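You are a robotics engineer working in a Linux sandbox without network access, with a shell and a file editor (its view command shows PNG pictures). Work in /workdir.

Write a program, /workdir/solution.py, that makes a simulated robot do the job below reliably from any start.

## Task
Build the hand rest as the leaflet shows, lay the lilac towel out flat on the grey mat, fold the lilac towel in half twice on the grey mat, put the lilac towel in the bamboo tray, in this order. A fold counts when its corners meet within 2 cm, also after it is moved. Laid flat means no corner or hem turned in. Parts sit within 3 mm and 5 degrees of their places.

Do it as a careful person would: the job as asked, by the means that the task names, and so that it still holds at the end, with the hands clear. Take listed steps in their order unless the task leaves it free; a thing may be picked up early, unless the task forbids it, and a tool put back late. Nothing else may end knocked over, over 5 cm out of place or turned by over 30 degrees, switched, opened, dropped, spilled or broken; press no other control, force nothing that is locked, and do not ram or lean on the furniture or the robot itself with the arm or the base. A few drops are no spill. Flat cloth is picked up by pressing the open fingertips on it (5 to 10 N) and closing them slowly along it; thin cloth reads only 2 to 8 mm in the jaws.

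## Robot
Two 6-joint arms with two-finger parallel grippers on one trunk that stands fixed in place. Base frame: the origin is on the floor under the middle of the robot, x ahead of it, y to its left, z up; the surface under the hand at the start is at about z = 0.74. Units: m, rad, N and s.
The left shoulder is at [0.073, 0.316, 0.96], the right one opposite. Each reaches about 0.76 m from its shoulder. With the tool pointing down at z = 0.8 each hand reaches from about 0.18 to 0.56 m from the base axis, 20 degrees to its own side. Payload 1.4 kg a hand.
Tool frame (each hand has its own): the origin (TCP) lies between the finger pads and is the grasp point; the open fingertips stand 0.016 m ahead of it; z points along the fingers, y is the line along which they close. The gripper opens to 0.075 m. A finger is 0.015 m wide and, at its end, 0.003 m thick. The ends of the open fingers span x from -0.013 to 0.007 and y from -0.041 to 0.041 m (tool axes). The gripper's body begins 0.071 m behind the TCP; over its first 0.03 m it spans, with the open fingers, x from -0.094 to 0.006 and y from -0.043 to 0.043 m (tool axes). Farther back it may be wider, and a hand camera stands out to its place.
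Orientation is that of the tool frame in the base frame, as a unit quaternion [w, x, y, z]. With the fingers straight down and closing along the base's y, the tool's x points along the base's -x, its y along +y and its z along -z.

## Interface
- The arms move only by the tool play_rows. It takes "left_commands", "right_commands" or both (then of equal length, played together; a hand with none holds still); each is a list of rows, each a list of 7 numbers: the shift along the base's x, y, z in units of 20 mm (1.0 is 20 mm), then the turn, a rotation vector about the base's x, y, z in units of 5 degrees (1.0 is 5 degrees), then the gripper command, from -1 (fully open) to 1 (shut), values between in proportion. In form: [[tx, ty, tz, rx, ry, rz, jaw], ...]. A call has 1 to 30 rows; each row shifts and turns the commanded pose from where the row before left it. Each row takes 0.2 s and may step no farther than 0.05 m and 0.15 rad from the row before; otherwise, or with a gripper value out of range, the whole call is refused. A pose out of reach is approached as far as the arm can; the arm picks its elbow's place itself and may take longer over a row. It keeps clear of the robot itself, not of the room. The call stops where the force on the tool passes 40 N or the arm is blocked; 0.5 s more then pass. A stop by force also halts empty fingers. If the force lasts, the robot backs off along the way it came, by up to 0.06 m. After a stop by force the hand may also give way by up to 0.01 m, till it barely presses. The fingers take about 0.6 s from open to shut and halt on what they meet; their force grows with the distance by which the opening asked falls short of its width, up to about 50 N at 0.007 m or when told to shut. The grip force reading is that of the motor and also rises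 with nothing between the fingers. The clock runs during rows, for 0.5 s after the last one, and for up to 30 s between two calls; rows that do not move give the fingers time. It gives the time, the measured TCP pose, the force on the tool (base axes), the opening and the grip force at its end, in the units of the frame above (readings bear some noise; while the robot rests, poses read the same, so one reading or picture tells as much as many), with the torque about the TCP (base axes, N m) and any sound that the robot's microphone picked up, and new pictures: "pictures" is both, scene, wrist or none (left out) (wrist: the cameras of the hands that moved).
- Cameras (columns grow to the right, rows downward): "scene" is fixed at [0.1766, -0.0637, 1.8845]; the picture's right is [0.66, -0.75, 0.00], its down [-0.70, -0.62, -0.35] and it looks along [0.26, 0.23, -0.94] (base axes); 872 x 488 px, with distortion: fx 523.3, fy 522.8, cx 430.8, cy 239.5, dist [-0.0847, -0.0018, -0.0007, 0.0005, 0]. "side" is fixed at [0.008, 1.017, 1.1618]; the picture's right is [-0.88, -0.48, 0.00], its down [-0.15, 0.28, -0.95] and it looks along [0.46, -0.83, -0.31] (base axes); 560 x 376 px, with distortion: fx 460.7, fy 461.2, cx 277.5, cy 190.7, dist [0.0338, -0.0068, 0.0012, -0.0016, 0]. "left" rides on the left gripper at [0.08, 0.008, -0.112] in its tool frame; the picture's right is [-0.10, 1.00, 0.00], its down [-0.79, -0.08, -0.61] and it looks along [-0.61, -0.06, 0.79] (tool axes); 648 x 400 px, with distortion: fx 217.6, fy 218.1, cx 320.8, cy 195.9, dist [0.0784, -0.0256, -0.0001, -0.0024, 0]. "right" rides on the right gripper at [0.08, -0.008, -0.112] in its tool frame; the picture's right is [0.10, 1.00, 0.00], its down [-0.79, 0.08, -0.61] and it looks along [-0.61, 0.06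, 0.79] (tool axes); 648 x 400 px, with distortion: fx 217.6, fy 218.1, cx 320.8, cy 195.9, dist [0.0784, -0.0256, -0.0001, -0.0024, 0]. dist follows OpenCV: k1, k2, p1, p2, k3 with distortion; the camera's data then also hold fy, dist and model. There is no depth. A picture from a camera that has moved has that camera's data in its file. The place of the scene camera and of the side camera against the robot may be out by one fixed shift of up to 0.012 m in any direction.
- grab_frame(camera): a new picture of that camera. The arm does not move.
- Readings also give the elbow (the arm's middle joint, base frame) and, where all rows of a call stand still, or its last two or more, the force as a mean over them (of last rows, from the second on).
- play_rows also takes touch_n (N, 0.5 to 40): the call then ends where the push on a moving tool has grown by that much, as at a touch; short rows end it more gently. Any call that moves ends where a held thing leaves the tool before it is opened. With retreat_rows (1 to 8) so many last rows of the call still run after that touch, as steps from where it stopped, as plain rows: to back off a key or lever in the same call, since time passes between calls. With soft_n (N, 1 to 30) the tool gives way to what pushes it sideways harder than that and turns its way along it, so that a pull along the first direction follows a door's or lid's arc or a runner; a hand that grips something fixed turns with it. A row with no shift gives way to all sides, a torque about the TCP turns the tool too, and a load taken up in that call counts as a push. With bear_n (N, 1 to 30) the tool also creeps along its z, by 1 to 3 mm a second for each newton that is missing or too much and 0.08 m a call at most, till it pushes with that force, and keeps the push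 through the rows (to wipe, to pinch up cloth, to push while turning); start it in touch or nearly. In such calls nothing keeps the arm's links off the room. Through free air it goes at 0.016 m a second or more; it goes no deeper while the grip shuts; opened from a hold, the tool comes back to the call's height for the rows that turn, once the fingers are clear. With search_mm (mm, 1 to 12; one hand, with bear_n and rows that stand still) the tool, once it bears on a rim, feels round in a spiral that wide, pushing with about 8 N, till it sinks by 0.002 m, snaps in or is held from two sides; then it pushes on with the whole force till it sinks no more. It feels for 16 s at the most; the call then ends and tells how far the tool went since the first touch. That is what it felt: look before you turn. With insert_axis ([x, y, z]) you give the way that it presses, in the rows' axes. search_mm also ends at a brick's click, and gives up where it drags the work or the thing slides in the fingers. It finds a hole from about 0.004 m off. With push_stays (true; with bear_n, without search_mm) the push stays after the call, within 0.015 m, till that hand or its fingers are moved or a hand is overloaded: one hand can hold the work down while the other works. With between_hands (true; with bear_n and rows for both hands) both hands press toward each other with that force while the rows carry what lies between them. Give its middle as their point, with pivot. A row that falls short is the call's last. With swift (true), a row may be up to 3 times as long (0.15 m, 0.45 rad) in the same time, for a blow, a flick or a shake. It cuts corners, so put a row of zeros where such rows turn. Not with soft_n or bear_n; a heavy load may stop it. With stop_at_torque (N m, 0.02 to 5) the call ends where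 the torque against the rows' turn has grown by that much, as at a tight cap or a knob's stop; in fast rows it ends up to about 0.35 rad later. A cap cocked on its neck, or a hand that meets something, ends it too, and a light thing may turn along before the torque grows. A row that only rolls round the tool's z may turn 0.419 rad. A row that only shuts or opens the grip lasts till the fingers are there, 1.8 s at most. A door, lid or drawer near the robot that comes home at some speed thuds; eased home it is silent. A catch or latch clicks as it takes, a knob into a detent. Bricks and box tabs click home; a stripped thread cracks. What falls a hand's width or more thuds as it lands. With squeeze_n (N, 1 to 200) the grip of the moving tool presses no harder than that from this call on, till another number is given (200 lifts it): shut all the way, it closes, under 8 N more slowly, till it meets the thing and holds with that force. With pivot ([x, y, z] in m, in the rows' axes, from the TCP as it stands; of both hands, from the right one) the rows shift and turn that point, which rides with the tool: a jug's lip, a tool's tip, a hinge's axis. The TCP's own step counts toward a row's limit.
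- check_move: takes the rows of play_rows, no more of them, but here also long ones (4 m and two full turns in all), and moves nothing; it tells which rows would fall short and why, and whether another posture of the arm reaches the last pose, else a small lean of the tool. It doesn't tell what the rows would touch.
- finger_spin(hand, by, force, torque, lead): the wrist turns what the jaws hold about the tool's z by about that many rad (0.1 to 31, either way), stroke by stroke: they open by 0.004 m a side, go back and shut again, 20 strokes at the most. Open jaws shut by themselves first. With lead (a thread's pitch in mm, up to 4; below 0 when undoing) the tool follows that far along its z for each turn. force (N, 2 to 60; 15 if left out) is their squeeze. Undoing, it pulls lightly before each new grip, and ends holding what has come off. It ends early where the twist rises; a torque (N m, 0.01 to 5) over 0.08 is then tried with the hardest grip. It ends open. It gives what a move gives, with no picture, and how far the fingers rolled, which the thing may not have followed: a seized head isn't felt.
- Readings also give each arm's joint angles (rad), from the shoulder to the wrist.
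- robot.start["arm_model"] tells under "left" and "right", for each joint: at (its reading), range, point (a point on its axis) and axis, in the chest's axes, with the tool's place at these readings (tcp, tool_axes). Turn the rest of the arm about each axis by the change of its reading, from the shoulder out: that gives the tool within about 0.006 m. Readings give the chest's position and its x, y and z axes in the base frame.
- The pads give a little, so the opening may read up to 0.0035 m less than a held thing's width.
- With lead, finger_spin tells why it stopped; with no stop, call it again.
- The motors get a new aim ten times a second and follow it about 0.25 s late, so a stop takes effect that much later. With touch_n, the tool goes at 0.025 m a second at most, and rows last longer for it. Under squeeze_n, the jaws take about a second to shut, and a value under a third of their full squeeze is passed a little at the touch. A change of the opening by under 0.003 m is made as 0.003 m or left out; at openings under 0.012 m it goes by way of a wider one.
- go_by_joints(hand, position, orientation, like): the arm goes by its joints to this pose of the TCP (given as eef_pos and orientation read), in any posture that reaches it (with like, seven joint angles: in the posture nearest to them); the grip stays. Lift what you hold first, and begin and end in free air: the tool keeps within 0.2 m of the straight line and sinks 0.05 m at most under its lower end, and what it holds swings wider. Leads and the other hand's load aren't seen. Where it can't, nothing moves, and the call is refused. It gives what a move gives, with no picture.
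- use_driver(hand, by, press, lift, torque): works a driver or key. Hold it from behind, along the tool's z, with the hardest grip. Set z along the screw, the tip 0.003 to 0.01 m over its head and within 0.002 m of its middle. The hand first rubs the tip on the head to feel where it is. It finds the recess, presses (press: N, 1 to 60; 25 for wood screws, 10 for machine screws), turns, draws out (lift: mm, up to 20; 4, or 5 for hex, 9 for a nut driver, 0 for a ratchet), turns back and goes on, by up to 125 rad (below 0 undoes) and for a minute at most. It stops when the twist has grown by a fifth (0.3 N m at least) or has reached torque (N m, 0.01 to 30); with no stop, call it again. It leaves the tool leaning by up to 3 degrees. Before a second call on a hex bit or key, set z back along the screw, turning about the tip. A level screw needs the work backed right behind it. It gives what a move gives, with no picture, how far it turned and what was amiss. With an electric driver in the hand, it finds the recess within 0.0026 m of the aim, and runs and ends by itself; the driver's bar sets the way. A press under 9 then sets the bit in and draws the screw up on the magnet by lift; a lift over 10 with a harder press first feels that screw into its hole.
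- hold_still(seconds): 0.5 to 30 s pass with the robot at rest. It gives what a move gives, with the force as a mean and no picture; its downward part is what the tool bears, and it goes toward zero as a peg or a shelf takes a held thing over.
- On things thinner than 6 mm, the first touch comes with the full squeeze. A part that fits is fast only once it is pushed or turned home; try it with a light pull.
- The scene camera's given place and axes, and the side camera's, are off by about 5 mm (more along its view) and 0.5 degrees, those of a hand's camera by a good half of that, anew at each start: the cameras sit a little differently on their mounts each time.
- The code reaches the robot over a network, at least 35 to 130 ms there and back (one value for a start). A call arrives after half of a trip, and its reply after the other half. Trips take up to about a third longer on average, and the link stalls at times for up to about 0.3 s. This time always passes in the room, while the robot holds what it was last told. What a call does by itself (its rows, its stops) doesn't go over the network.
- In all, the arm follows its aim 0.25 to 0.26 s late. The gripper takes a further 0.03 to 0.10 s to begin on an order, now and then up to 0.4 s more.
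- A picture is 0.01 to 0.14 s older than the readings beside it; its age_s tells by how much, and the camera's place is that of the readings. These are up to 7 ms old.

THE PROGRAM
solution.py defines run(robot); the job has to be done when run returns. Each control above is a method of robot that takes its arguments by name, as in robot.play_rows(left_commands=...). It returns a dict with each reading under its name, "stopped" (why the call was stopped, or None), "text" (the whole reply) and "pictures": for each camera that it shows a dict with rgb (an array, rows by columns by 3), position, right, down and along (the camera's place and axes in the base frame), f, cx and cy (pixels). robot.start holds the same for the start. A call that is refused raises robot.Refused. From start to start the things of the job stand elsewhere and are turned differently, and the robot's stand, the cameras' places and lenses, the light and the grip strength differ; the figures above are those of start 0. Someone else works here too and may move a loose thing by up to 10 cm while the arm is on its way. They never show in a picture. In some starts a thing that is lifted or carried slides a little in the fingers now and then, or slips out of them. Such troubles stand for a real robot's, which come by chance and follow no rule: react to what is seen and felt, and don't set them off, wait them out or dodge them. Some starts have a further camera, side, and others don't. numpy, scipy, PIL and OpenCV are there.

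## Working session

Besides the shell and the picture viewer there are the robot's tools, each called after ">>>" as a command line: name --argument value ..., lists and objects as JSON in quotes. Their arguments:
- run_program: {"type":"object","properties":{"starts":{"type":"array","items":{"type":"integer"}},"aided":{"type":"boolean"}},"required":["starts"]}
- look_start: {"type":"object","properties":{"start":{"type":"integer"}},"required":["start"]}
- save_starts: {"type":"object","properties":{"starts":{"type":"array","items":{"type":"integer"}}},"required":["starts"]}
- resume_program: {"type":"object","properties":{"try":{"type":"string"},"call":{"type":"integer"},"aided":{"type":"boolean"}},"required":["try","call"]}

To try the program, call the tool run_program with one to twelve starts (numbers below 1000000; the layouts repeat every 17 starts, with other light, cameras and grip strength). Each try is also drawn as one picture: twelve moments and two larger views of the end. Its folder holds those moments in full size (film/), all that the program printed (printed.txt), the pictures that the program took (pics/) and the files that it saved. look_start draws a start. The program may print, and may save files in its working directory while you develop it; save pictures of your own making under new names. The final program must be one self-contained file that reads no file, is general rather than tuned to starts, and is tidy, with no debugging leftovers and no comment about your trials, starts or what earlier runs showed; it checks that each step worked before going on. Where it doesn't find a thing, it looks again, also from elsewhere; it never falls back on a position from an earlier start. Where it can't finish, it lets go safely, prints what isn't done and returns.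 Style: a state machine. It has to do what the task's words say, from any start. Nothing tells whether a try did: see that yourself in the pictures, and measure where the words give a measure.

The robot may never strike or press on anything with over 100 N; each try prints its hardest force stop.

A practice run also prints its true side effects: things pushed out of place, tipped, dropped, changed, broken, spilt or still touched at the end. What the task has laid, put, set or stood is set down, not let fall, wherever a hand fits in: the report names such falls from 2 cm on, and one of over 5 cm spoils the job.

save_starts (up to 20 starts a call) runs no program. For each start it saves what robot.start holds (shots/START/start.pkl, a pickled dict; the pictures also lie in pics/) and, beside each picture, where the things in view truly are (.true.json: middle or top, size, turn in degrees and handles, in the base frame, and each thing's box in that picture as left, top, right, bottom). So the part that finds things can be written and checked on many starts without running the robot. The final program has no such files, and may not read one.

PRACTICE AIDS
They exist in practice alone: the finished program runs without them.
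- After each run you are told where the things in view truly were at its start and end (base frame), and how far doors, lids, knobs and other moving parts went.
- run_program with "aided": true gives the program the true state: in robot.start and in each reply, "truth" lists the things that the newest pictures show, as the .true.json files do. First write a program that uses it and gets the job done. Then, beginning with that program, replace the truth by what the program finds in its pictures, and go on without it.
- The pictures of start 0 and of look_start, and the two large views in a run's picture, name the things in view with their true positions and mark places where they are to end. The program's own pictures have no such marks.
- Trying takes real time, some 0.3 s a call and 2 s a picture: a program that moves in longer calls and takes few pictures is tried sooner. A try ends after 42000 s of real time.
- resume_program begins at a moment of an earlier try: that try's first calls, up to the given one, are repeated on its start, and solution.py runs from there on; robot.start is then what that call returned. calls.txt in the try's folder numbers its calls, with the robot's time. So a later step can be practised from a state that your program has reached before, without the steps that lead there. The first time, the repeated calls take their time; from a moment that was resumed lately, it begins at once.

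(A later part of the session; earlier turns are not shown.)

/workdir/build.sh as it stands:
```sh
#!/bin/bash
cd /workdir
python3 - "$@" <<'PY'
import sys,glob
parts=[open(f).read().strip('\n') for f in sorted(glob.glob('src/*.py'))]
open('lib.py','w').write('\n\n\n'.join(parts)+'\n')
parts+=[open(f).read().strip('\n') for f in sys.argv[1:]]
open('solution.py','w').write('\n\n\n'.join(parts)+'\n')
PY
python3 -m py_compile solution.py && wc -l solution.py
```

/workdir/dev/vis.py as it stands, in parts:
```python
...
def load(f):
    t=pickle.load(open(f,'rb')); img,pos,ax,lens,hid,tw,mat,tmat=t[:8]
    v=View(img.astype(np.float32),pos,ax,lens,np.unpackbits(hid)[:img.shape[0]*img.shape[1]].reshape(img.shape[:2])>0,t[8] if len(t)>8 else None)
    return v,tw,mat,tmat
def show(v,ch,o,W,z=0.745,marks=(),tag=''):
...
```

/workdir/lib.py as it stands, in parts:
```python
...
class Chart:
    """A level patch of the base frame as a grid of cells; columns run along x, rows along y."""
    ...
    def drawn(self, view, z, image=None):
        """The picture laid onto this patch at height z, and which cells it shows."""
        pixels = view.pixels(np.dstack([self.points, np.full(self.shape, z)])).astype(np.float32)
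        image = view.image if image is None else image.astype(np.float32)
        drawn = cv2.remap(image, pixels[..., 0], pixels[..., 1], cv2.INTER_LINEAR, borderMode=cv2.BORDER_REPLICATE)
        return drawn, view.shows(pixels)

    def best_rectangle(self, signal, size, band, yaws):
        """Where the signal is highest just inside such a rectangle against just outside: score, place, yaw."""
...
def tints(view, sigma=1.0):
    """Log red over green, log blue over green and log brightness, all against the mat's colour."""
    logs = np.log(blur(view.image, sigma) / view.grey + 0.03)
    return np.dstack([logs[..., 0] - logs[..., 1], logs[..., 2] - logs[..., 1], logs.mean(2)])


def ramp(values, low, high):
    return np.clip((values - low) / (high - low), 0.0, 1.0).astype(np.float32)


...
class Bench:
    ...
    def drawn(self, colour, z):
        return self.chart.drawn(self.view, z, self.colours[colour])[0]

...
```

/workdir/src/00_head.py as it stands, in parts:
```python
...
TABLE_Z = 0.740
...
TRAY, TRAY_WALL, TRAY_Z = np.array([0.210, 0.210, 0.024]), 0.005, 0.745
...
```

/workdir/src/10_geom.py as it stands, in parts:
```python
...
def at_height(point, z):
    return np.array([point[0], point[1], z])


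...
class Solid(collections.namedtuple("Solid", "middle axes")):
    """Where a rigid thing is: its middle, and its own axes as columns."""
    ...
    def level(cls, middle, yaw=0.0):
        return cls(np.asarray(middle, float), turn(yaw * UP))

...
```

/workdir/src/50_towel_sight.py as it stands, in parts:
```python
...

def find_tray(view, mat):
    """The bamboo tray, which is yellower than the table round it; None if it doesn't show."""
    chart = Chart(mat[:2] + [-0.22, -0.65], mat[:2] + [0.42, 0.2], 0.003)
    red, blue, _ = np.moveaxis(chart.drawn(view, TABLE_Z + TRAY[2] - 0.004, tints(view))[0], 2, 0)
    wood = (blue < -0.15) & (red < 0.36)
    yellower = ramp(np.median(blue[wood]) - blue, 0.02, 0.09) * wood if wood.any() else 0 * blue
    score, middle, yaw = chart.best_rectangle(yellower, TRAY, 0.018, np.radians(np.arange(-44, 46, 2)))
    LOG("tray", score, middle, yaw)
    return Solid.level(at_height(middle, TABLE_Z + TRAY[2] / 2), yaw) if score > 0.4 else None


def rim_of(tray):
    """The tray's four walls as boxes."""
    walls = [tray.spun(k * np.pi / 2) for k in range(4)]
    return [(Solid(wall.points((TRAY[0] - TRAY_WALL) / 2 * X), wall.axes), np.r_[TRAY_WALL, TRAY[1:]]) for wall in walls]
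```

```bash
cd /workdir && cat dev/h.py dev/a3.py dev/t.py dev/e6.py dev/p.py dev/crop.py /tmp/z.py
```

```text
import os, pickle, time
np.set_printoptions(precision=3, suppress=True, linewidth=200)
import builtins
def print(*a,**k):
    with open('log.txt','a') as f: builtins.print(*a,file=f,**k)
START=int(os.getcwd().split('start')[-1].split('_')[0]) if 'start' in os.getcwd() else -1
class Spy:
    """counts calls, keeps truth"""
    def __init__(s,robot): s.r=robot; s.start=robot.start; s.Refused=robot.Refused; s.n=0; s.truth={}; s.note(robot.start); s.t=0
    def note(s,rep):
        for t in rep.get('truth') or []:
            if t['name']!='gold post': s.truth[t['name']]=t
        ps=[t for t in rep.get('truth') or [] if t['name']=='gold post']
        s.truth['posts']=ps
        s.t=rep.get('time',getattr(s,'t',0))
    def __getattr__(s,k):
        def f(**kw):
            rep=getattr(s.r,k)(**kw); s.n+=1; s.note(rep)
            open('texts.txt','a').write(f"--- {s.n} {k} { {a:(len(b) if a.endswith('commands') else b) for a,b in kw.items()} }\n{rep.get('text','')[:1500]}\n")
            if 'out of reach' in rep.get('text',''): print('   !!',s.n,[l[:170] for l in rep['text'].split('\n') if 'out of reach' in l])
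            return rep
        return f
class Dev:
    def __init__(s,robot,park=True):
        s.spy=Spy(robot); s.rig=rig=Rig(s.spy); s.t0=time.time(); s.k=0; rig.note=s.note; rig.log=s.log; globals()['LOG']=s.log
        for h in rig.hands.values():
            if h.width<0.07: h.opening=0.0 if h.width<0.02 else h.width
        f=f'/workdir/my/cal_{START}.pkl'
        if os.path.exists(f):
            s.mat,rig.scene_change,c,s.tmat,rig.greys=pickle.load(open(f,'rb'))
            for a in SIDES: rig.hands[a].errors,rig.hands[a].mount=c[a]
            if park: rig.park()
            return
        s.tmat=np.r_[s.spy.truth['grey mat']['top'],0]
        for h in rig.hands.values(): h.opening=OPEN
        rig.park(); v=rig.scene(); s.mat,rig.scene_change=find_mat(v); rig.greys['scene']=mat_colour([v.nudged(rig.scene_change)],s.mat)
        for h in rig.hands.values():
            sg=SIGN[h.side]; shots=[]
            for dx,dy,dz,yaw,tilt in MAT_VIEWS:
                p=s.mat[:3]+[dx,sg*dy,dz]; yw=azimuth(h.side,p)+sg*yaw; tl=h.least_tilt(p,yw,tilt,0.75)
                if tl is None: continue
                R=tool_axes(yw,tl,azimuth(h.side,p))
                rig.follow({h.side:h.swing(p,R)}); shots.append((rig.grab(h.side),rig.reply))
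            rig.park(h); print(h.side,len(shots),'views'); h.mount,s1=fit_mount(h.side,shots); h.errors,s2=fit_arm(h,shots,s.mat); rig.greys[h.side]=mat_colour([h.corrected(*x) for x in shots],s.mat); print('cal',s1,s2)
        pickle.dump((s.mat,rig.scene_change,{a:(rig.hands[a].errors,rig.hands[a].mount) for a in SIDES},s.tmat,rig.greys),open(f,'wb'))
    def mine(s,p): return placed(np.array(p)-s.tmat[:3],s.mat)
    def corners(s): return s.mine(s.spy.truth['lilac towel']['own_corners'])
    def say(s,tag,*hands):
        t=s.spy.truth.get('lilac towel',{})
        print(f'[{s.spy.n} t={s.spy.t} real={time.time()-s.t0:.0f}]',tag,(s.rig.reply['stopped'] or '')[:75],'OOR' if 'out of reach' in s.rig.reply['text'] else '',*[f"{h.side[0]} p={(h.fingertips*1000).round().astype(int)} w={h.width*1000:.1f} f={h.force.round().astype(int)}" for h in hands])
    def towel(s,tag=''):
        t=s.spy.truth['lilac towel']; c=s.corners()
        print('   towel',tag,'open',t['lies_open'],'top',t['top_z'],(c*1000).round().astype(int).tolist(),'sides',(np.linalg.norm(c-np.roll(c,-1,0),axis=1)*1000).round())
    def snap(s,tag,*cams):
        for c in cams:
            v=s.rig.hands[c].look() if c in SIDES else s.rig.scene() if c=='scene' else s.rig.grab(c)
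            s.k+=1; cv2.imwrite(f's{s.k:02d}_{tag}_{c}.png',v.image[:,:,::-1].astype(np.uint8))
            pickle.dump((v.image.astype(np.uint8),v.position,v.axes,v.lens,np.packbits(v.hidden),s.spy.truth.get('lilac towel'),s.mat,s.tmat,v.grey,dict(s.spy.truth)),open(f's{s.k:02d}_{tag}_{c}.pkl','wb'))
        return v
    def log(s,*a):
        def f(x):
            if isinstance(x,Plan): return f'plan(from {f(x.thing)} to {f(x.goal)} lift {x.lift} cost {x.grip.cost:.2f} w {x.grip.width})'
            if isinstance(x,Solid): return f"<{' '.join('%.1f'%v for v in x.middle*1000)} | {' '.join('%.1f'%v for v in np.degrees(turn_between(np.eye(3),x.axes)))}>"
            if isinstance(x,np.ndarray): return str((x*1000).round(1))
            return f'{x:.4g}' if isinstance(x,float) else str(x)
        print(f'[{s.spy.n}]',*map(f,a))
    def note(s,tag,*more):
        hs=[h for h in s.rig.hands.values() if h.opening==0 or h in more]
        s.snap(tag,*[h.side for h in hs]); s.say(tag,*hs)
    def survey(s,tag):
        s.rig.park(); v=s.snap(tag,'scene'); o=Outline.find(v,Chart(s.mat[:2]+[-0.3,-0.65],s.mat[:2]+[0.3,0.3],0.002)); s.towel(f'{tag} area {o.area/TOWEL**2:.2f}'); return o
def variant():
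    n=0
    while True:
        try: os.mkdir(f'/workdir/my/var/{n}'); return n
        except FileExistsError: n+=1
def run(robot):
    d=Dev(robot); rig=d.rig; h=rig.left; note=rig.note; moves=0
    def nt(tag,*m): note(tag,*m); parts(d)
    rig.note=nt
    for step in range(12):
        rig.park(); b=Bench(d.snap('b','scene'),d.mat); print('CALL',d.spy.n,b.filled,[int(stands(p)) for p in b.posts]); parts(d)
        try:
            free=not any(b.filled) and moves<4
            if free and cushion_is_in_the_way(h,b): shelve_cushion(h,b)
            elif free and (plan:=plan_foot(h,b)): moves+=1; move_foot(h,plan)
            elif not all(b.filled):
                p=min(b.posts,key=lambda p:norm(p.middle-b.foot.middle))
                (fit_one_post if stands(p) else stand_post_up)(h,b,p)
            else:
                fit_the_cushion(h,b); rig.park(); d.snap('end','scene'); parts(d,'END'); return
        except Trouble as e:
            print('TROUBLE',e); d.snap('trouble','left'); d.say('',h)
def four(o):
    cs=sorted(o.corners(),key=lambda c:-c.score)[:4]
    return {k:max(cs,key=lambda c:(c.tip-o.middle)@v) for k,v in dict(fl=X+Y,fr=X-Y,nl=Y-X,nr=-X-Y).items()}
def gaps(d):
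    c=d.corners(); print('   flat gaps',[[int(1000*norm((a-b)[:2])) for b in c[i+1:]] for i,a in enumerate(c[:3])])
def top(d,o,tag):
    rig=d.rig; h=rig.right; p=o.middle+[0.03,0.0,0.13]; h.opening=OPEN; rig.follow({'right':h.swing(*h.route([p],azimuth('right',p))[0])}); d.snap(tag,'right'); rig.park()
def fold1(d,skew=0.0):
    rig=d.rig; c=four(d.survey('flat'))
    fold_over(rig,take_corners(rig,{rig.left:c['fl'],rig.right:c['fr']}),{h:c[k]._replace(tip=c[k].tip-skew*Y) for h,k in ((rig.left,'nl'),(rig.right,'nr'))})
    o=d.survey('f1'); gaps(d); print('CALL',d.spy.n); return o
def fold2_one(d,o,frac=0.5,rise=0.09,depth=0.03,lean=0.005,high=0.025,sweep=0.018,short=0.025):
    rig=d.rig; c=four(o); h=rig.left
    a=c['nl'].tip+frac*(c['fl'].tip-c['nl'].tip); b=c['nr'].tip+frac*(c['fr'].tip-c['nr'].tip); u=unit(b-a)
    p=plan_pinch(h,Corner(a,u,0,0,0),depth); h.opening=p.width
    rig.follow({'left':h.swing(*h.route([p.point+0.1*UP],p.yaw)[0])}); pinch_up(rig,[p],lean); rig.note('pinch2')
    start=h.fingertips; end=at_height(b-short*u,MAT_Z+high); st=np.linspace(0,1,12)[:,None]
    pts=(start+(0.5-0.5*np.cos(np.pi*st))*(end-start)+rise*np.sin(np.pi*st)*UP)[1:]
    h.shift(0.02*UP); carry(rig,{h:pts[1:6]},{h:p.yaw},0.12); d.snap('mid','left'); carry(rig,{h:pts[6:]},{h:p.yaw},0.12); rig.note('f2'); let_go(rig,{h:u},sweep)
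    o=d.survey('f2'); gaps(d); print('CALL',d.spy.n); top(d,o,'f2')
def tray_try(d,o,where,depth,thick,keep):
    rig=d.rig; h=rig.right; c=four(o); tray=d.mat[:3]+[0.165,-0.33,0.004]
    tip,u={'right':((c['nr'].tip+c['fr'].tip)/2,Y),'near':((c['nr'].tip+c['nl'].tip)/2,X),'left':((c['nl'].tip+c['fl'].tip)/2,-Y),'corner':(c['nr'].tip,unit(X+Y))}[where]
    reach=(o.middle-tip)@u; L=2*reach
    p=plan_pinch(h,Corner(tip,u,0,0,0),depth); 
    end=tray-u*(reach-0.03)+0.022*UP
    if where!='near': p=p._replace(tilt=max(p.tilt,h.least_tilt(end+TIP*UP,p.yaw,toward=p.yaw) or 0.5))
    h.opening=p.width; print(p[1:],L)
    rig.follow({'right':h.swing(*h.route([p.point+0.1*UP],p.yaw)[0])}); pinch_up(rig,[p],thick); rig.note('pinch'); gaps(d)
    s=h.fingertips; H=L+0.045; low=h.axes
    st=np.linspace(0,1,7)[1:,None]
    up=s+st*H*UP+st**2*0.8*L*u
    down=(end+st**2*0.9*L*u+st*H*UP)[::-1]; down=np.vstack([down,end])
    def go(pts,a,b,speed):
        poses=[]
        for pt,k in zip(pts,np.linspace(a,b,len(pts))):
            ax=Solid(pt,tool_axes(p.yaw,p.tilt)).toward(Solid(pt,low),k).axes
            for t in np.arange(0,1.2,0.05):
                A=turn(-t*bearing(azimuth('right',pt)+np.pi/2))@ax
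                if h.reaches(*tip_pose(pt,A)): break
            poses.append(tip_pose(pt,A))
        rig.follow({'right':poses},speed=speed)
    go(up,keep,0,0.12); d.snap('up','side','scene'); d.say('up',h); gaps(d)
    go(np.linspace(up[-1],down[0],4)[1:],0,0,0.15); go(down[1:4],0,keep/2,0.1); d.snap('mid','scene'); go(down[4:],keep/2,keep,0.1); rig.note('down'); gaps(d)
    let_go(rig,{h:-u},0.01); rig.park(); d.snap('end','scene'); d.towel(); gaps(d); print('tray',tray)
    q=tray+[-0.03,0,0.13]; h.opening=OPEN; rig.follow({'right':h.swing(*h.route([q],azimuth('right',q))[0])}); d.snap('end','right')
def run(robot):
    d=Dev(robot,park=False); rig=d.rig; v=variant()%4; print('variant',v); o=d.survey('f2'); gaps(d)
    tray_try(d,o,*[('right',0.035,0.021,1),('near',0.035,0.021,1),('left',0.035,0.021,1),('corner',0.045,0.021,1)][v])
def tpose(d,name):
    t=d.spy.truth[name]; return np.r_[d.mine(t['centre']),np.radians(t['yaw'])+d.mat[3]]
def tposts(d): return [d.mine(t['centre']) for t in d.spy.truth['posts']]
def settle(h,p,R,tries=4,tol=0.0005,log=True):
    es=[]
    for k in range(tries):
        r=h.move(p,R); e=h.position-p; es.append((e*1000).round(1).tolist()+[round(np.degrees(norm(turn_between(h.axes,R))),1)])
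        if norm(e)<tol or r: break
    if log: print('   settle',es)
def parts(d,tag=''):
    T=d.spy.truth; m=lambda t:' '.join('%d'%round(v) for v in d.mine(t['centre'])*1000)
    print('     T',tag,*[f"{n[-7:]}({m(T[n])} y{T[n]['yaw']:.0f} t{T[n]['tilt']})" for n in ('hand rest foot','wrist cushion') if n in T],*[f"({m(t)} t{t['tilt']})" for t in T['posts']])
import sys,glob,cv2,numpy as np,os,pickle
sys.path.insert(0,'/workdir')
from lib import *
# usage: crop.py cols size files(pkl or png)... ; scene pkl -> top view round the mat, others -> picture
cols=int(sys.argv[1]); W=int(sys.argv[2]); ims=[]
for f in sys.argv[3:]:
    f=f[:-4]
    im=cv2.imread(f+'.png')
    if f.endswith('scene') and os.path.exists(f+'.pkl'):
        img,pos,ax,lens,hid,tw,mat,tmat=pickle.load(open(f+'.pkl','rb'))[:8]
        ch=Chart.around(mat[:2]+[0.03,-0.12],0.34,0.68/W); d,_=ch.drawn(View(img.astype(np.float32),pos,ax,lens),0.745)
        im=np.ascontiguousarray(d[:,:,::-1].astype(np.uint8).transpose(1,0,2)[::-1,::-1])
    elif f.endswith(('left','right')): im=np.ascontiguousarray(im[::-1,::-1][:,124:524])
    k=min(W/im.shape[1],W/im.shape[0]); im=cv2.resize(im,None,fx=k,fy=k,interpolation=cv2.INTER_AREA)
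    g=np.log(0.45)/np.log(im.mean()/255); im=(255*(im/255)**min(g,1)).astype(np.uint8)
    o=np.zeros((W,W,3),np.uint8); o[:im.shape[0],:im.shape[1]]=im[:W,:W]
    cv2.putText(o,f.split('/')[-2].split('_')[-1][5:]+' '+os.path.basename(f),(3,14),0,0.45,(0,255,0),1); ims.append(o)
while len(ims)%cols: ims.append(np.zeros((W,W,3),np.uint8))
cv2.imwrite('/workdir/my/a.png',np.vstack([np.hstack(ims[i:i+cols]) for i in range(0,len(ims),cols)]))
import sys; sys.path.insert(0,'/workdir/dev')
from vis import *
import lib; lib.LOG=lambda *a:print(*[np.round(x,3) if not isinstance(x,str) else x for x in a],end=' ')
for f in [sorted(glob.glob(d+'/s*_b_scene.pkl'))[0] for d in sorted(glob.glob('/workdir/runs/027_start*'))]+glob.glob('/workdir/runs/03[0-2]*/s07*.pkl'):
    v,tw,mat,tmat=load(f); t=find_tray(v,mat); print(((t.middle-mat[:3]-[0.165,-0.33,0])[:2]*1000).round())
for f in glob.glob('/workdir/runs/009_start7/s07*.pkl')+glob.glob('/workdir/runs/01[2-9]_start7/s*_f[12]_scene.pkl'):
    v,tw,mat,tmat=load(f)
    if v.grey is None: v.grey=mat_colour([v],mat)
    o=Outline.find(v,Chart(mat[:2]+[-0.3,-0.5],mat[:2]+[0.3,0.25],0.002)); print(f[14:],end=' '); o.is_rectangle(1,1,1); print([c and round(c.score,2) for c in o.frame_corners()])
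```

```bash
cd /workdir && sed -n 1,60p src/55_transfer.py && grep -n "^def \|^class \|    def " src/55_transfer.py src/57_assembly.py src/45_parts_sight.py && cat dev/vis.py
```

```text
# ---------------------------------------------------------------------------------------------
# Moving rigid parts
# ---------------------------------------------------------------------------------------------

LIFTS = (0.004, 0.012, 0.035, 0.06, 0.09, 0.12)
Grip = collections.namedtuple("Grip", "cost tool opening width lifts", defaults=[LIFTS[1:]])
Plan = collections.namedtuple("Plan", "cost thing grip goal lift")
NUDGES = np.vstack([0 * X, 0.0035 * arc(np.array([0, 3, 1, 4, 2, 5]) * np.pi / 3),
                    0.007 * arc(np.array([0, 4, 2, 6, 1, 5, 3, 7]) * np.pi / 4)])


def clearance(points, boxes):
    """The least distance from the points to any of the boxes."""
    return min([np.linalg.norm(np.maximum(np.abs(solid.own(points)) - size / 2, 0), axis=1).min()
                for solid, size in boxes], default=1.0)


def box_points(size):
    return np.array(list(itertools.product(*[np.linspace(-s / 2, s / 2, 2 + int(s / 0.02)) for s in size])))


def way_between(start, goal, lift):
    """A thing's places from over its start to over its goal, all at the height of the lift."""
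    level = max(start.middle[2] + lift, goal.middle[2] + min(lift, 0.015))
    steps = [start.toward(goal, share) for share in np.linspace(0, 1, 9)]
    return [step.raised(level - step.middle[2]) for step in steps]


def plan_transfer(hand, size, choices, goals, boxes):
    """The cheapest way to take a thing by one of the (thing, grip) choices to one of the (cost, place) goals."""
    shape = box_points(size)

    def fits(tool, opening, margin):
        points = tool.points(hand_shape(opening))
        return hand.reaches(*tool) and points[:, 2].min() > TABLE_Z + 0.001 and clearance(points, boxes) > margin

    def stands_at(place, grip, opening, margin):
        return all(fits(place.raised(height).carrying(grip.tool), opening, margin) for height in (0.0, 0.05))

    def passes(plan, margin):
        way = way_between(plan.thing, plan.goal, plan.lift)
        return (stands_at(plan.goal, plan.grip, plan.grip.width + 0.016, margin)
                and all(clearance(step.points(shape), boxes) > margin + 0.003 for step in way[1:-1])
                and all(fits(step.carrying(plan.grip.tool), plan.grip.width, 0.004) for step in way))

    plans = []
    for margin, penalty in ((0.01, 0.0), (0.002, 0.5)):
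        takes = [(thing, grip) for thing, grip in choices if stands_at(thing, grip, grip.opening, margin)]
        for (thing, grip), (cost, goal) in itertools.product(takes, goals):
            cost += penalty + grip.cost + 0.04 * np.arccos(np.clip(np.sum(thing.axes * goal.axes) / 2 - 0.5, -1, 1))
            plans += [(Plan(cost + 4 * lift, thing, grip, goal, lift), margin) for lift in grip.lifts]
    return next((plan for plan, margin in sorted(plans, key=lambda pair: pair[0].cost) if passes(plan, margin)), None)


class Load:
    """A part on its way in a hand; offset is where the tool is in the part's own frame."""

    def __init__(self, hand, plan, name):
        self.hand, self.plan, self.name, self.offset = hand, plan, name, plan.grip.tool
        self.origin = plan.thing
src/55_transfer.py:12:def clearance(points, boxes):
src/55_transfer.py:18:def box_points(size):
src/55_transfer.py:22:def way_between(start, goal, lift):
src/55_transfer.py:29:def plan_transfer(hand, size, choices, goals, boxes):
src/55_transfer.py:33:    def fits(tool, opening, margin):
src/55_transfer.py:37:    def stands_at(place, grip, opening, margin):
src/55_transfer.py:40:    def passes(plan, margin):
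src/55_transfer.py:55:class Load:
src/55_transfer.py:58:    def __init__(self, hand, plan, name):
src/55_transfer.py:62:    def __enter__(self):
src/55_transfer.py:65:    def __exit__(self, kind, *_):
src/55_transfer.py:76:    def place(self):
src/55_transfer.py:79:    def seen_at(self, place):
src/55_transfer.py:82:    def check(self):
src/55_transfer.py:86:    def hover(self, place, *points):
src/55_transfer.py:99:    def take(self, thing, height, squeeze):
src/55_transfer.py:114:    def go(self, places, **options):
src/55_transfer.py:119:    def carry(self, goal):
src/55_transfer.py:128:    def lower(self, goal, height):
src/55_transfer.py:134:    def press(self, goal, force, **options):
src/55_transfer.py:141:    def fit_into(self, seat, depth, aside, sight):
src/55_transfer.py:166:    def release(self):
src/57_assembly.py:9:def tips_at(point, axes):
src/57_assembly.py:15:def foot_grips():
src/57_assembly.py:25:def post_grip(tilt, below=0.012):
src/57_assembly.py:29:def cushion_grips():
src/57_assembly.py:36:def spine(middles, yaw, size):
src/57_assembly.py:41:def least_on(bench, field, middles, yaw, size):
src/57_assembly.py:46:def spot_costs(hand, bench, middles, yaw, size, off_mat):
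src/57_assembly.py:55:def spots_for(hand, bench, thing, size, room, off_mat, sliding=False):
src/57_assembly.py:70:def foot_spots(hand, bench, sliding, *gone):
src/57_assembly.py:74:def foot_cost(hand, bench, foot):
src/57_assembly.py:78:def cushion_is_in_the_way(hand, bench):
src/57_assembly.py:85:def plan_foot(hand, bench):
src/57_assembly.py:93:def seen_again(fit, view, guess, name):
src/57_assembly.py:101:def move_foot(hand, plan):
src/57_assembly.py:113:def take_post(load, bench, post):
src/57_assembly.py:126:def standing_grips(hand, post):
src/57_assembly.py:132:def lying_grips(post):
src/57_assembly.py:141:def post_spots(hand, bench, post):
src/57_assembly.py:153:def stand_post_up(hand, bench, post):
src/57_assembly.py:172:def behind_posts(view, posts):
src/57_assembly.py:180:def fit_one_post(hand, bench, post):
src/57_assembly.py:190:    def sight(seat):
src/57_assembly.py:209:def plan_cushion(hand, bench, goals):
src/57_assembly.py:220:def take_cushion(load, bench):
src/57_assembly.py:231:def shelve_cushion(hand, bench):
src/57_assembly.py:242:def fit_the_cushion(hand, bench):
src/57_assembly.py:256:        def sight(seat):
src/45_parts_sight.py:5:def mat_colour(views, mat):
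src/45_parts_sight.py:12:def tints(view, sigma=1.0):
src/45_parts_sight.py:18:def ramp(values, low, high):
src/45_parts_sight.py:22:def colours(view):
src/45_parts_sight.py:32:def box_outline(view, solid, size, rounding):
src/45_parts_sight.py:43:def arc(angles):
src/45_parts_sight.py:47:def rim_outline(view, foot, hole):
src/45_parts_sight.py:53:def post_outline(view, post):
src/45_parts_sight.py:74:def fit_solid(outlines, guess, spread, reaches, least_rise):
src/45_parts_sight.py:79:def fit_about(fit, view, guess):
src/45_parts_sight.py:87:def fit_foot(view, guess, spread, reaches):
src/45_parts_sight.py:90:    def outlines(foot):
src/45_parts_sight.py:99:def fit_post(view, guess, spread=ON_TABLE, reaches=(9, 4, 2), on_wood=True):
src/45_parts_sight.py:104:def fit_cushion(view, guess, spread, reaches):
src/45_parts_sight.py:108:    def outlines(cushion):
src/45_parts_sight.py:115:def silhouette(view, points):
src/45_parts_sight.py:122:def post_pixels(view, post):
src/45_parts_sight.py:127:def box_pixels(view, solid, size):
src/45_parts_sight.py:131:def seated_post(foot, hole):
src/45_parts_sight.py:135:def seated_cushion(foot):
src/45_parts_sight.py:139:def standing_post(place, level=TABLE_Z):
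src/45_parts_sight.py:143:def lying_post(place, yaw, level=TABLE_Z):
src/45_parts_sight.py:147:def stands(post):
src/45_parts_sight.py:151:def post_guesses(view, chart, gold, level=TABLE_Z):
src/45_parts_sight.py:160:def post_near(view, guess, others):
src/45_parts_sight.py:172:class Bench:
src/45_parts_sight.py:175:    def __init__(self, view, mat):
src/45_parts_sight.py:184:    def drawn(self, colour, z):
src/45_parts_sight.py:187:    def find_table(self):
src/45_parts_sight.py:194:    def find_cushion(self):
src/45_parts_sight.py:202:    def find_foot(self):
src/45_parts_sight.py:211:    def is_filled(self, hole):
src/45_parts_sight.py:219:    def find_posts(self):
src/45_parts_sight.py:238:    def resting(self, post):
src/45_parts_sight.py:245:    def seated(self):
src/45_parts_sight.py:248:    def obstacles(self, *without):
src/45_parts_sight.py:253:    def room(self, *gone):
import sys; sys.path.insert(0,'/workdir')
from lib import *
import pickle,glob,os
np.set_printoptions(precision=3,suppress=True,linewidth=200)
def load(f):
    t=pickle.load(open(f,'rb')); img,pos,ax,lens,hid,tw,mat,tmat=t[:8]
    v=View(img.astype(np.float32),pos,ax,lens,np.unpackbits(hid)[:img.shape[0]*img.shape[1]].reshape(img.shape[:2])>0,t[8] if len(t)>8 else None)
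    return v,tw,mat,tmat
def show(v,ch,o,W,z=0.745,marks=(),tag=''):
    d,sh=ch.drawn(v,z); d[~sh]*=0.4; k=W/max(ch.shape)
    g=np.log(0.45)/np.log(d.mean()/255); im=cv2.resize((255*(d/255)**min(g,1)).astype(np.uint8)[:,:,::-1].transpose(1,0,2)[::-1,::-1].copy(),None,fx=k,fy=k)
    P=lambda p:tuple(int(round(x)) for x in ((np.array(ch.shape)-0.5-ch.cells(p)[::-1])*k-0.5))
    if o:
        for p in o.points[::2]: cv2.circle(im,P(p),0,(0,255,255),1)
        for c in o.corners():
            cv2.line(im,P(c.tip),P(c.tip+0.02*c.inward),(0,0,255),1); cv2.putText(im,f'{c.score*100:.0f}',P(c.tip-0.012*c.inward),0,0.45,(0,0,255),1)
    for p in marks: cv2.circle(im,P(p),4,(0,255,0),1)
    out=np.zeros((W,W,3),np.uint8); out[:im.shape[0],:im.shape[1]]=im[:W,:W]; cv2.putText(out,tag,(3,14),0,0.45,(0,255,0),1); return out
def sheet(ims,cols):
    while len(ims)%cols: ims.append(ims[0]*0)
    cv2.imwrite('/workdir/my/a.png',np.vstack([np.hstack(ims[i:i+cols]) for i in range(0,len(ims),cols)]))
def loadT(f):
    v,tw,mat,tmat=load(f); T=pickle.load(open(f,'rb'))[9]; mine=lambda p:placed(np.array(p)-tmat[:3],mat)
    P={n:Solid.level(mine(T[n]['centre']),np.radians(T[n]['yaw'])+mat[3]) for n in ('hand rest foot','wrist cushion') if n in T}
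    P['posts']=[Solid.level(mine(t['centre'])) for t in T['posts'] if t['tilt']<20]; P['lying']=[mine(t['centre']) for t in T['posts'] if t['tilt']>=20]
    return v,P,mat
def overlay(v,pts,centre,half,W,tag=''):
    k=W/(2*half); c=np.array(centre).round(); M=np.array([[k,0,-k*(c[0]-half)],[0,k,-k*(c[1]-half)]])
    im=cv2.warpAffine(v.image[:,:,::-1],M,(W,W),flags=cv2.INTER_CUBIC).clip(0,255); g=np.log(0.45)/np.log(max(im.mean(),20)/255); im=(255*(im/255)**min(g,1)).astype(np.uint8)
    for p in pts:
        px=v.pixels(p)
        for q in px[v.shows(px)]: cv2.circle(im,tuple((M@np.r_[q,1]*16).round().astype(int).tolist()),14,(255,0,0),-1,cv2.LINE_AA,4)
    im=np.ascontiguousarray(im[::-1,::-1]); cv2.putText(im,tag,(3,14),0,0.45,(0,255,0),1); return im
```

```bash
cd /workdir && ./build.sh && cat > /tmp/z2.py <<'E'
import sys; sys.path.insert(0,'/workdir/dev')
from vis import *
import lib; lib.LOG=lambda *a:None
ims=[]
for f in [sorted(glob.glob(d+'/s*_b_scene.pkl'))[0] for d in sorted(glob.glob('/workdir/runs/027_start*'))][:5]+glob.glob('/workdir/runs/03[0-2]*/s07*.pkl')[:1]:
    v,tw,mat,tmat=load(f)
    chart = Chart(mat[:2] + [-0.1, -0.58], mat[:2] + [0.42, -0.06], 0.002)
    t,_=chart.drawn(v,0.76,tints(v))
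    im,_=chart.drawn(v,0.76)
    a=np.clip((-t[...,1]-0.2)/0.45,0,1)*255; b=np.clip((t[...,0]-0.05)/0.3,0,1)*255; c=np.clip((t[...,2]+0.2)/1.2,0,1)*255
    ims.append(np.vstack([im[...,::-1]]+[np.dstack([x]*3) for x in (a,b,c)]))
cv2.imwrite('/workdir/my/a.png',np.hstack(ims).astype(np.uint8))
E
python3 /tmp/z2.py
```

```text
1802 solution.py
```

View /workdir/my/a.png

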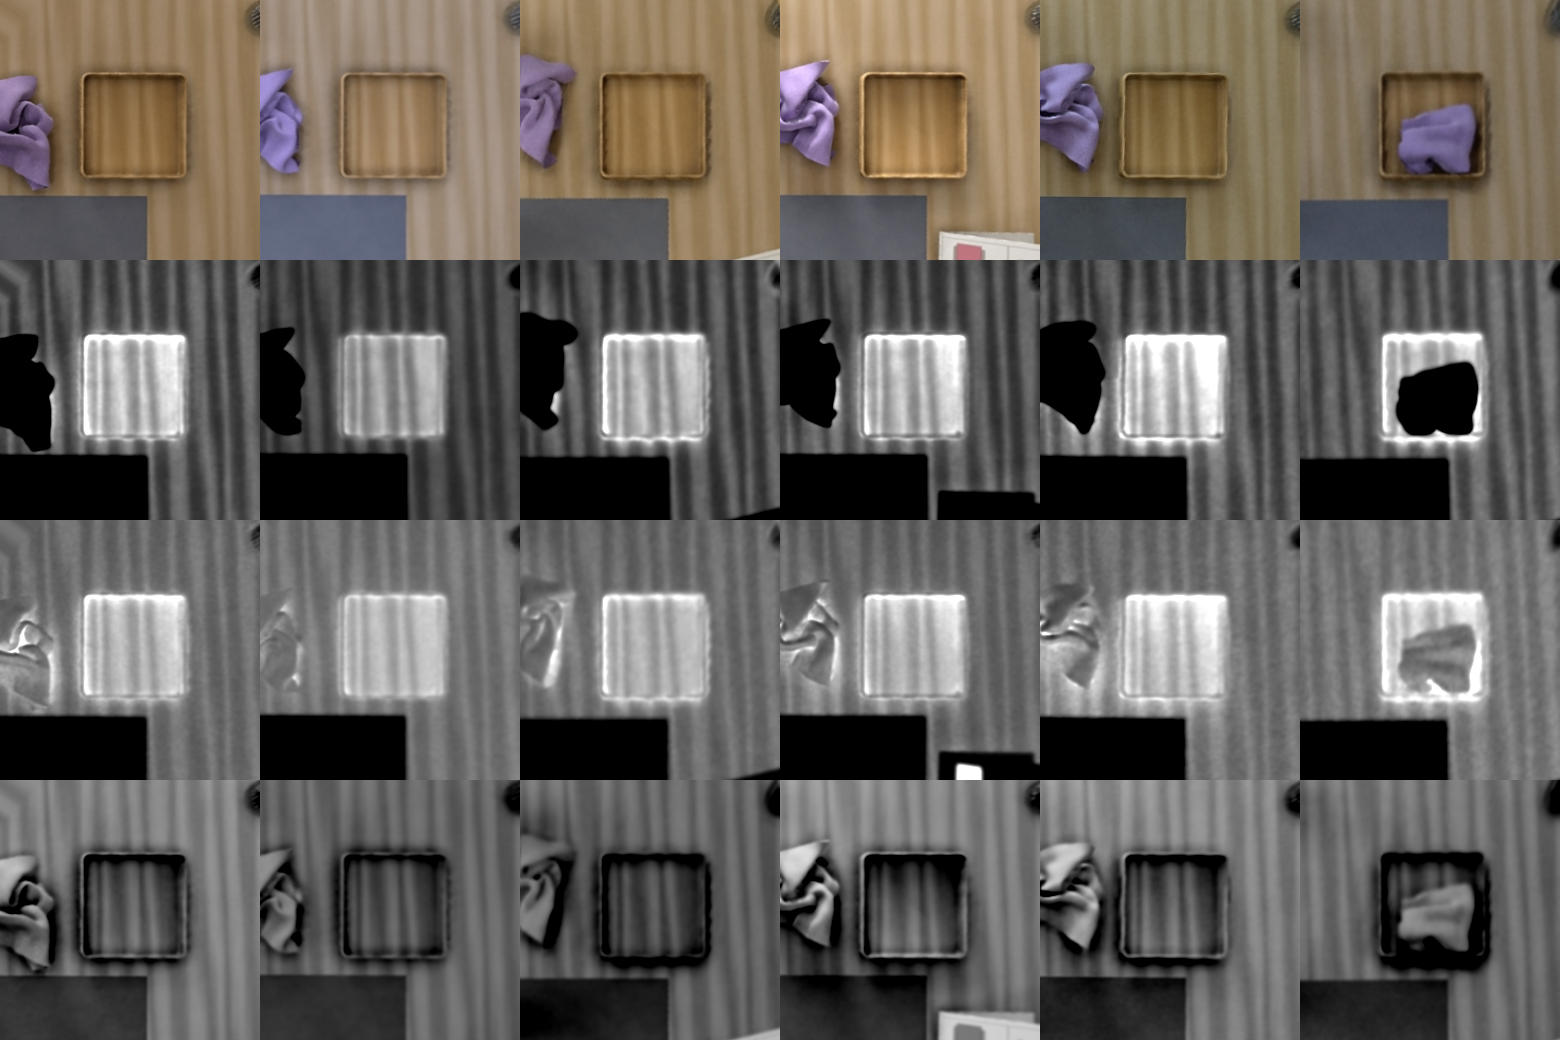

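```bash
cd /workdir && python3 - <<'E'
s=open('src/50_towel_sight.py').read()
a=s.index('def find_tray'); b=s.index('def rim_of')
s=s[:a]+'''def find_tray(view, mat):
    """The bamboo tray, which is redder than the table round it; None if it doesn't show."""
    chart = Chart(mat[:2] + [-0.22, -0.65], mat[:2] + [0.42, 0.0], 0.003)
    red, blue, _ = np.moveaxis(chart.drawn(view, TABLE_Z + TRAY[2] - 0.004, tints(view))[0], 2, 0)
    wood, cloth = blue < -0.2, (red > 0.08) & (blue > 0.08)
    if not wood.any():
        return None
    redder = ramp(red - np.median(red[wood]), 0.02, 0.11) * wood + 0.5 * cloth
    score, middle, yaw = chart.best_rectangle(redder, TRAY - 0.004, 0.018, np.radians(np.arange(-44, 46, 2)))
    LOG("tray", score, middle, yaw)
    return Solid.level(at_height(middle, TABLE_Z + TRAY[2] / 2), yaw) if score > 0.4 else None


'''+s[b:]
open('src/50_towel_sight.py','w').write(s)
E
./build.sh; python3 /tmp/z.py
```

```text
1804 solution.py
tray 0.614 [ 0.57 -0.23] 0.0 [-4.  1.]
tray 0.601 [ 0.666 -0.274] 0.0 [-4.  1.]
tray 0.539 [ 0.591 -0.361] 0.0 [-1.  4.]
tray 0.576 [ 0.619 -0.333] 0.0 [-1.  1.]
tray 0.494 [ 0.633 -0.37 ] 0.0 [2. 4.]
tray 0.617 [ 0.624 -0.366] 0.0 [-4.  1.]
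tray 0.621 [ 0.611 -0.158] 0.0 [-7.  1.]
tray 0.568 [ 0.682 -0.38 ] 0.0 [-1.  1.]
tray 0.537 [ 0.556 -0.338] 0.0 [2. 1.]
tray 0.534 [ 0.633 -0.284] 0.035 [-4. -2.]
tray 0.547 [ 0.634 -0.324] 0.0 [-1.  7.]
tray 0.536 [ 0.578 -0.345] 0.0 [5. 1.]
tray 0.566 [ 0.634 -0.321] 0.0 [-1. 10.]
tray 0.527 [ 0.634 -0.333] 0.0 [-1. -2.]
tray 0.514 [ 0.634 -0.333] 0.0 [-1. -2.]
009_start7/s07_d_scene.pkl rectangle [0.3   0.295 0.297 0.29 ] 0.008 0.007 [np.float64(0.6), np.float64(0.67), np.float64(0.63), np.float64(0.57)]
018_start7/s01_f2_scene.pkl rectangle [0.15  0.159 0.15  0.179] 0.008 0.057 [np.float64(0.49), np.float64(0.56), np.float64(0.68), None]
012_start7/s06_f1_scene.pkl rectangle [0.151 0.299 0.151 0.304] 0.006 0.015 [np.float64(0.73), np.float64(0.56), np.float64(0.87), np.float64(0.69)]
012_start7/s11_f2_scene.pkl rectangle [0.149 0.16  0.15  0.179] 0.009 0.05 [np.float64(0.51), np.float64(0.55), np.float64(0.67), np.float64(0.34)]
017_start7/s05_f2_scene.pkl rectangle [0.147 0.154 0.149 0.173] 0.008 0.096 [np.float64(0.62), np.float64(0.64), np.float64(0.68), np.float64(0.35)]
017_start7/s01_f1_scene.pkl rectangle [0.151 0.298 0.151 0.305] 0.007 0.021 [np.float64(0.72), np.float64(0.73), np.float64(0.92), np.float64(0.67)]
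013_start7/s06_f2_scene.pkl rectangle [0.147 0.134 0.156 0.186] 0.01 0.334 [np.float64(0.66), np.float64(0.65), np.float64(0.45), np.float64(0.26)]
013_start7/s01_f1_scene.pkl rectangle [0.151 0.3   0.15  0.304] 0.006 0.015 [np.float64(0.77), np.float64(0.59), np.float64(0.84), np.float64(0.65)]
015_start7/s01_f1_scene.pkl rectangle [0.151 0.298 0.151 0.305] 0.007 0.021 [np.float64(0.72), np.float64(0.73), np.float64(0.92), np.float64(0.67)]
019_start7/s05_f2_scene.pkl rectangle [0.152 0.152 0.151 0.168] 0.008 0.099 [np.float64(0.51), np.float64(0.64), np.float64(0.61), np.float64(0.44)]
019_start7/s01_f1_scene.pkl rectangle [0.153 0.297 0.146 0.309] 0.007 0.083 [np.float64(0.45), np.float64(0.66), np.float64(0.63), np.float64(0.65)]
016_start7/s10_f2_scene.pkl rectangle [0.148 0.159 0.151 0.167] 0.008 0.018 [np.float64(0.36), np.float64(0.65), np.float64(0.65), np.float64(0.52)]
016_start7/s06_f1_scene.pkl rectangle [0.152 0.298 0.147 0.309] 0.007 0.086 [np.float64(0.46), np.float64(0.68), np.float64(0.63), np.float64(0.62)]
014_start7/s01_f1_scene.pkl rectangle [0.151 0.298 0.151 0.305] 0.007 0.021 [np.float64(0.72), np.float64(0.73), np.float64(0.92), np.float64(0.67)]
014_start7/s04_f2_scene.pkl rectangle [0.163 0.176 0.178 0.277] 0.012 0.001 [np.float64(0.72), np.float64(0.59), None, np.float64(0.19)]
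```

```bash
cd /workdir && sed -n 74,260p src/45_parts_sight.py
```

```text
def fit_solid(outlines, guess, spread, reaches, least_rise):
    change, share = fit_outlines(lambda x: outlines(guess.nudged(x)), np.zeros(6), spread, reaches, least_rise)
    return guess.nudged(change), share


def fit_about(fit, view, guess):
    """The best of the fits that begin at the guess and at places round it."""
    ray = unit(guess.middle - view.position)
    shifts = np.vstack([0 * X, 0.007 * arc(np.arange(6) * np.pi / 3), 0.005 * UP, -0.005 * UP, 0.008 * ray, -0.008 * ray])
    return max((fit(view, Solid(guess.middle + shift, guess.axes), ROUGHLY, (6, 3, 2)) for shift in shifts),
               key=lambda found: found[1])


def fit_foot(view, guess, spread, reaches):
    blue = blur(view.image[..., 2], 0.8) / view.grey[2]

    def outlines(foot):
        top = Solid(foot.points(FOOT[2] / 2 * UP), foot.axes)
        return ([(view, -blue, *box_outline(view, foot, FOOT, 0.0006)),
                 (view, -blue, *box_outline(view, top, FOOT * [1, 1, 0], 0.0002))]
                + [(view, blue, *rim_outline(view, foot, hole)) for hole in HOLES])

    return fit_solid(outlines, guess, spread, reaches, 0.025)


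def fit_post(view, guess, spread=ON_TABLE, reaches=(9, 4, 2), on_wood=True):
    signal = (blur(view.image, 0.8) / view.grey) @ np.float32([-0.3 if on_wood else -0.95, 0.0, 1.0])
    return fit_solid(lambda post: [(view, signal, *post_outline(view, post))], guess, spread, reaches, 0.025)


def fit_cushion(view, guess, spread, reaches):
    tint = tints(view, 0.9)
    signal = -tint[..., 0] - tint[..., 1]

    def outlines(cushion):
        pad = Solid(cushion.points((CUSHION[2] - PAD[2]) / 2 * UP), cushion.axes)
        return [(view, signal, *box_outline(view, pad, PAD, PAD_ROUNDING))]

    return fit_solid(outlines, guess, spread, reaches, 0.03)


def silhouette(view, points):
    """The pixels that a convex thing with these outer points covers."""
    mask = np.zeros(view.hidden.shape, np.uint8)
    hull = cv2.convexHull(np.clip(16 * view.pixels(points), -3e4, 3e4).round().astype(np.int32))
    return cv2.fillConvexPoly(mask, hull, 1, cv2.LINE_8, 4) > 0


def post_pixels(view, post):
    ring = POST_RADIUS * arc(np.linspace(0, 2 * np.pi, 16, endpoint=False))
    return silhouette(view, post.points(np.vstack([ring + end * POST_LENGTH / 2 * UP for end in (-1, 1)])))


def box_pixels(view, solid, size):
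    return silhouette(view, solid.points(BOX_CORNERS * size))


def seated_post(foot, hole):
    return Solid(foot.points(hole + (POST_LENGTH / 2 - HOLE_DEPTH) * UP), foot.axes)


def seated_cushion(foot):
    return Solid(foot.points((FOOT[2] / 2 - HOLE_DEPTH + POST_LENGTH - SOCKET_DEPTH + CUSHION[2] / 2) * UP), foot.axes)


def standing_post(place, level=TABLE_Z):
    return Solid.level(at_height(place, level + POST_LENGTH / 2))


def lying_post(place, yaw, level=TABLE_Z):
    return Solid(at_height(place, level + POST[0] / 2), turn(yaw * UP) @ turn(np.pi / 2 * Y))


def stands(post):
    return abs(post.axes[2, 2]) > 0.9


def post_guesses(view, chart, gold, level=TABLE_Z):
    """The likeliest standing post and the likeliest lying post on this level, from the gold in the picture."""
    slices = [chart.drawn(view, level + z, gold)[0] for z in np.linspace(0.005, POST_LENGTH - 0.003, 7)]
    column = blur(np.mean(slices, 0), 0.006 / chart.cell)
    _, middle, yaw = chart.best_rectangle(chart.drawn(view, level + POST[0] / 2, gold)[0], POST[:0:-1], 0.009,
                                          np.arange(0, np.pi, np.pi / 18))
    return standing_post(chart.points.reshape(-1, 2)[column.argmax()], level), lying_post(middle, yaw, level)


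def post_near(view, guess, others):
    """The post at about this place as a hand's camera sees it, standing or lying; None if there is none."""
    gold = colours(view)["gold"] * ~view.hidden
    for other in others:
        gold *= ~post_pixels(view, other)
    level = guess.middle[2] - POST[2 if stands(guess) else 0] / 2
    fits = [fit_post(view, post) for post in post_guesses(view, Chart.around(guess.middle, 0.06, 0.002), gold, level)]
    post, share = max(fits, key=lambda fit: fit[1] + gold[post_pixels(view, fit[0])].sum() / (gold.sum() + 1))
    inside = post_pixels(view, post) & ~view.hidden
    return post if share > 0.5 and inside.any() and gold[inside].mean() > 0.5 else None


class Bench:
    """The table and the hand rest's parts as the scene camera shows them."""

    def __init__(self, view, mat):
        self.view, self.mat, self.colours = view, mat, colours(view)
        self.chart = Chart(mat[:2] + [-0.3, -0.25], mat[:2] + [0.245, 0.75], 0.003)
        self.find_table()
        self.cushion = self.find_cushion()
        self.foot = self.find_foot()
        self.filled = [self.foot is not None and self.is_filled(hole) for hole in HOLES]
        self.posts = self.find_posts()

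    def drawn(self, colour, z):
        return self.chart.drawn(self.view, z, self.colours[colour])[0]

    def find_table(self):
        local = (self.chart.points - self.mat[:2]) @ turn(self.mat[3] * UP)[:2, :2]
        self.off_mat = np.linalg.norm(np.maximum(np.abs(local) - np.array(MAT_SIZE) / 2, 0), axis=2)
        self.bare = (self.drawn("wood", TABLE_Z) > 0.5) | (self.off_mat < 0.008)
        self.bare = grown(grown(self.bare, 1), -1) & self.chart.drawn(self.view, TABLE_Z)[1]
        self.table = grown(self.chart.under(self.chart.points[largest(grown(self.bare, -4))]), 4)

    def find_cushion(self):
        pink = self.drawn("pink", TABLE_Z + CUSHION[2] - PAD[2] / 2)
        score, middle, yaw = self.chart.best_rectangle(pink, PAD, 0.02, np.arange(0, np.pi, 0.06))
        if score < 0.45:
            return None
        guess = Solid.level(at_height(middle, TABLE_Z + CUSHION[2] / 2), yaw)
        return fit_cushion(self.view, guess, ON_TABLE, (4, 2))[0]

    def find_foot(self):
        z = TABLE_Z + FOOT[2]
        white = self.drawn("white", z)
        solid = np.maximum(white, ndimage.binary_fill_holes(white > 0.5))
        score, middle, yaw = self.chart.best_rectangle(solid, FOOT, 0.02, np.arange(0, np.pi, 0.06))
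        if score < 0.55:
            return None
        return fit_foot(self.view, Solid.level(at_height(middle, TABLE_Z + FOOT[2] / 2), yaw), ON_TABLE, (4, 2))[0]

    def is_filled(self, hole):
        post = seated_post(self.foot, hole)
        shaft = self.view.pixels(post.points(np.linspace(-0.015, 0.03, 8)[:, None] * UP))
        floor = self.view.pixels(self.foot.points(hole))
        return bool(sample(self.colours["white"], shaft).mean() < 0.3
                    and sample(self.colours["gold"], shaft).mean() > 0.25
                    and sample(self.colours["black"], floor[None])[0] < 0.9)

    def find_posts(self):
        """The posts that are not in the foot."""
        gold, posts = self.colours["gold"].copy(), []
        for post in self.seated():
            gold *= ~grown(post_pixels(self.view, post), 2)
        if self.cushion:
            gold *= ~grown(box_pixels(self.view, self.cushion, CUSHION), 2)
        edge = cv2.convexHull(self.chart.points[self.table].astype(np.float32))[:, 0]
        gold *= silhouette(self.view, [at_height(point, TABLE_Z + z) for point in edge for z in (0.0, 0.03)])
        for _ in range(len(HOLES) - sum(self.filled)):
            guesses = post_guesses(self.view, self.chart, gold)
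            masks = [post_pixels(self.view, post) for post in guesses]
            scores = [gold[mask].sum() / (mask.sum() + gold[grown(mask, 6) & ~mask].sum()) for mask in masks]
            post = guesses[int(scores[1] > scores[0] + 0.05)]
            if max(scores) > 0.25:
                posts.append(self.resting(post))
                gold *= ~grown(post_pixels(self.view, post), 2)
        return posts

    def resting(self, post):
        """A post that seems to be inside the foot is on top of it, nearer to the camera."""
        if self.foot is None or np.any(np.abs(self.foot.own(post.middle)[:2]) > FOOT[:2] / 2 + 0.005):
            return post
        ray = self.view.position - post.middle
        return Solid(post.middle + ray * FOOT[2] / ray[2], post.axes)

    def seated(self):
        return [seated_post(self.foot, hole) for hole, filled in zip(HOLES, self.filled) if filled]

    def obstacles(self, *without):
        """The parts as boxes, but for these."""
        boxes = [(self.foot, FOOT), (self.cushion, CUSHION)] + [(post, POST) for post in self.posts + self.seated()]
        return [(solid, size) for solid, size in boxes if solid and not any(solid is other for other in without)]

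    def room(self, *gone):
        """How far each cell is from the table's edge and from everything on it but these boxes."""
        free = self.bare.copy()
        for solid, size in gone:
            free |= self.chart.drawn(self.view, TABLE_Z, grown(box_pixels(self.view, solid, size), 3))[0] > 0.5
        for solid, size in self.obstacles(*[solid for solid, _ in gone]):
            free &= ~self.chart.under(solid.points(BOX_CORNERS * size))
        return self.chart.cell * ndimage.distance_transform_edt(np.pad(self.table & free, 1))[1:-1, 1:-1]
```

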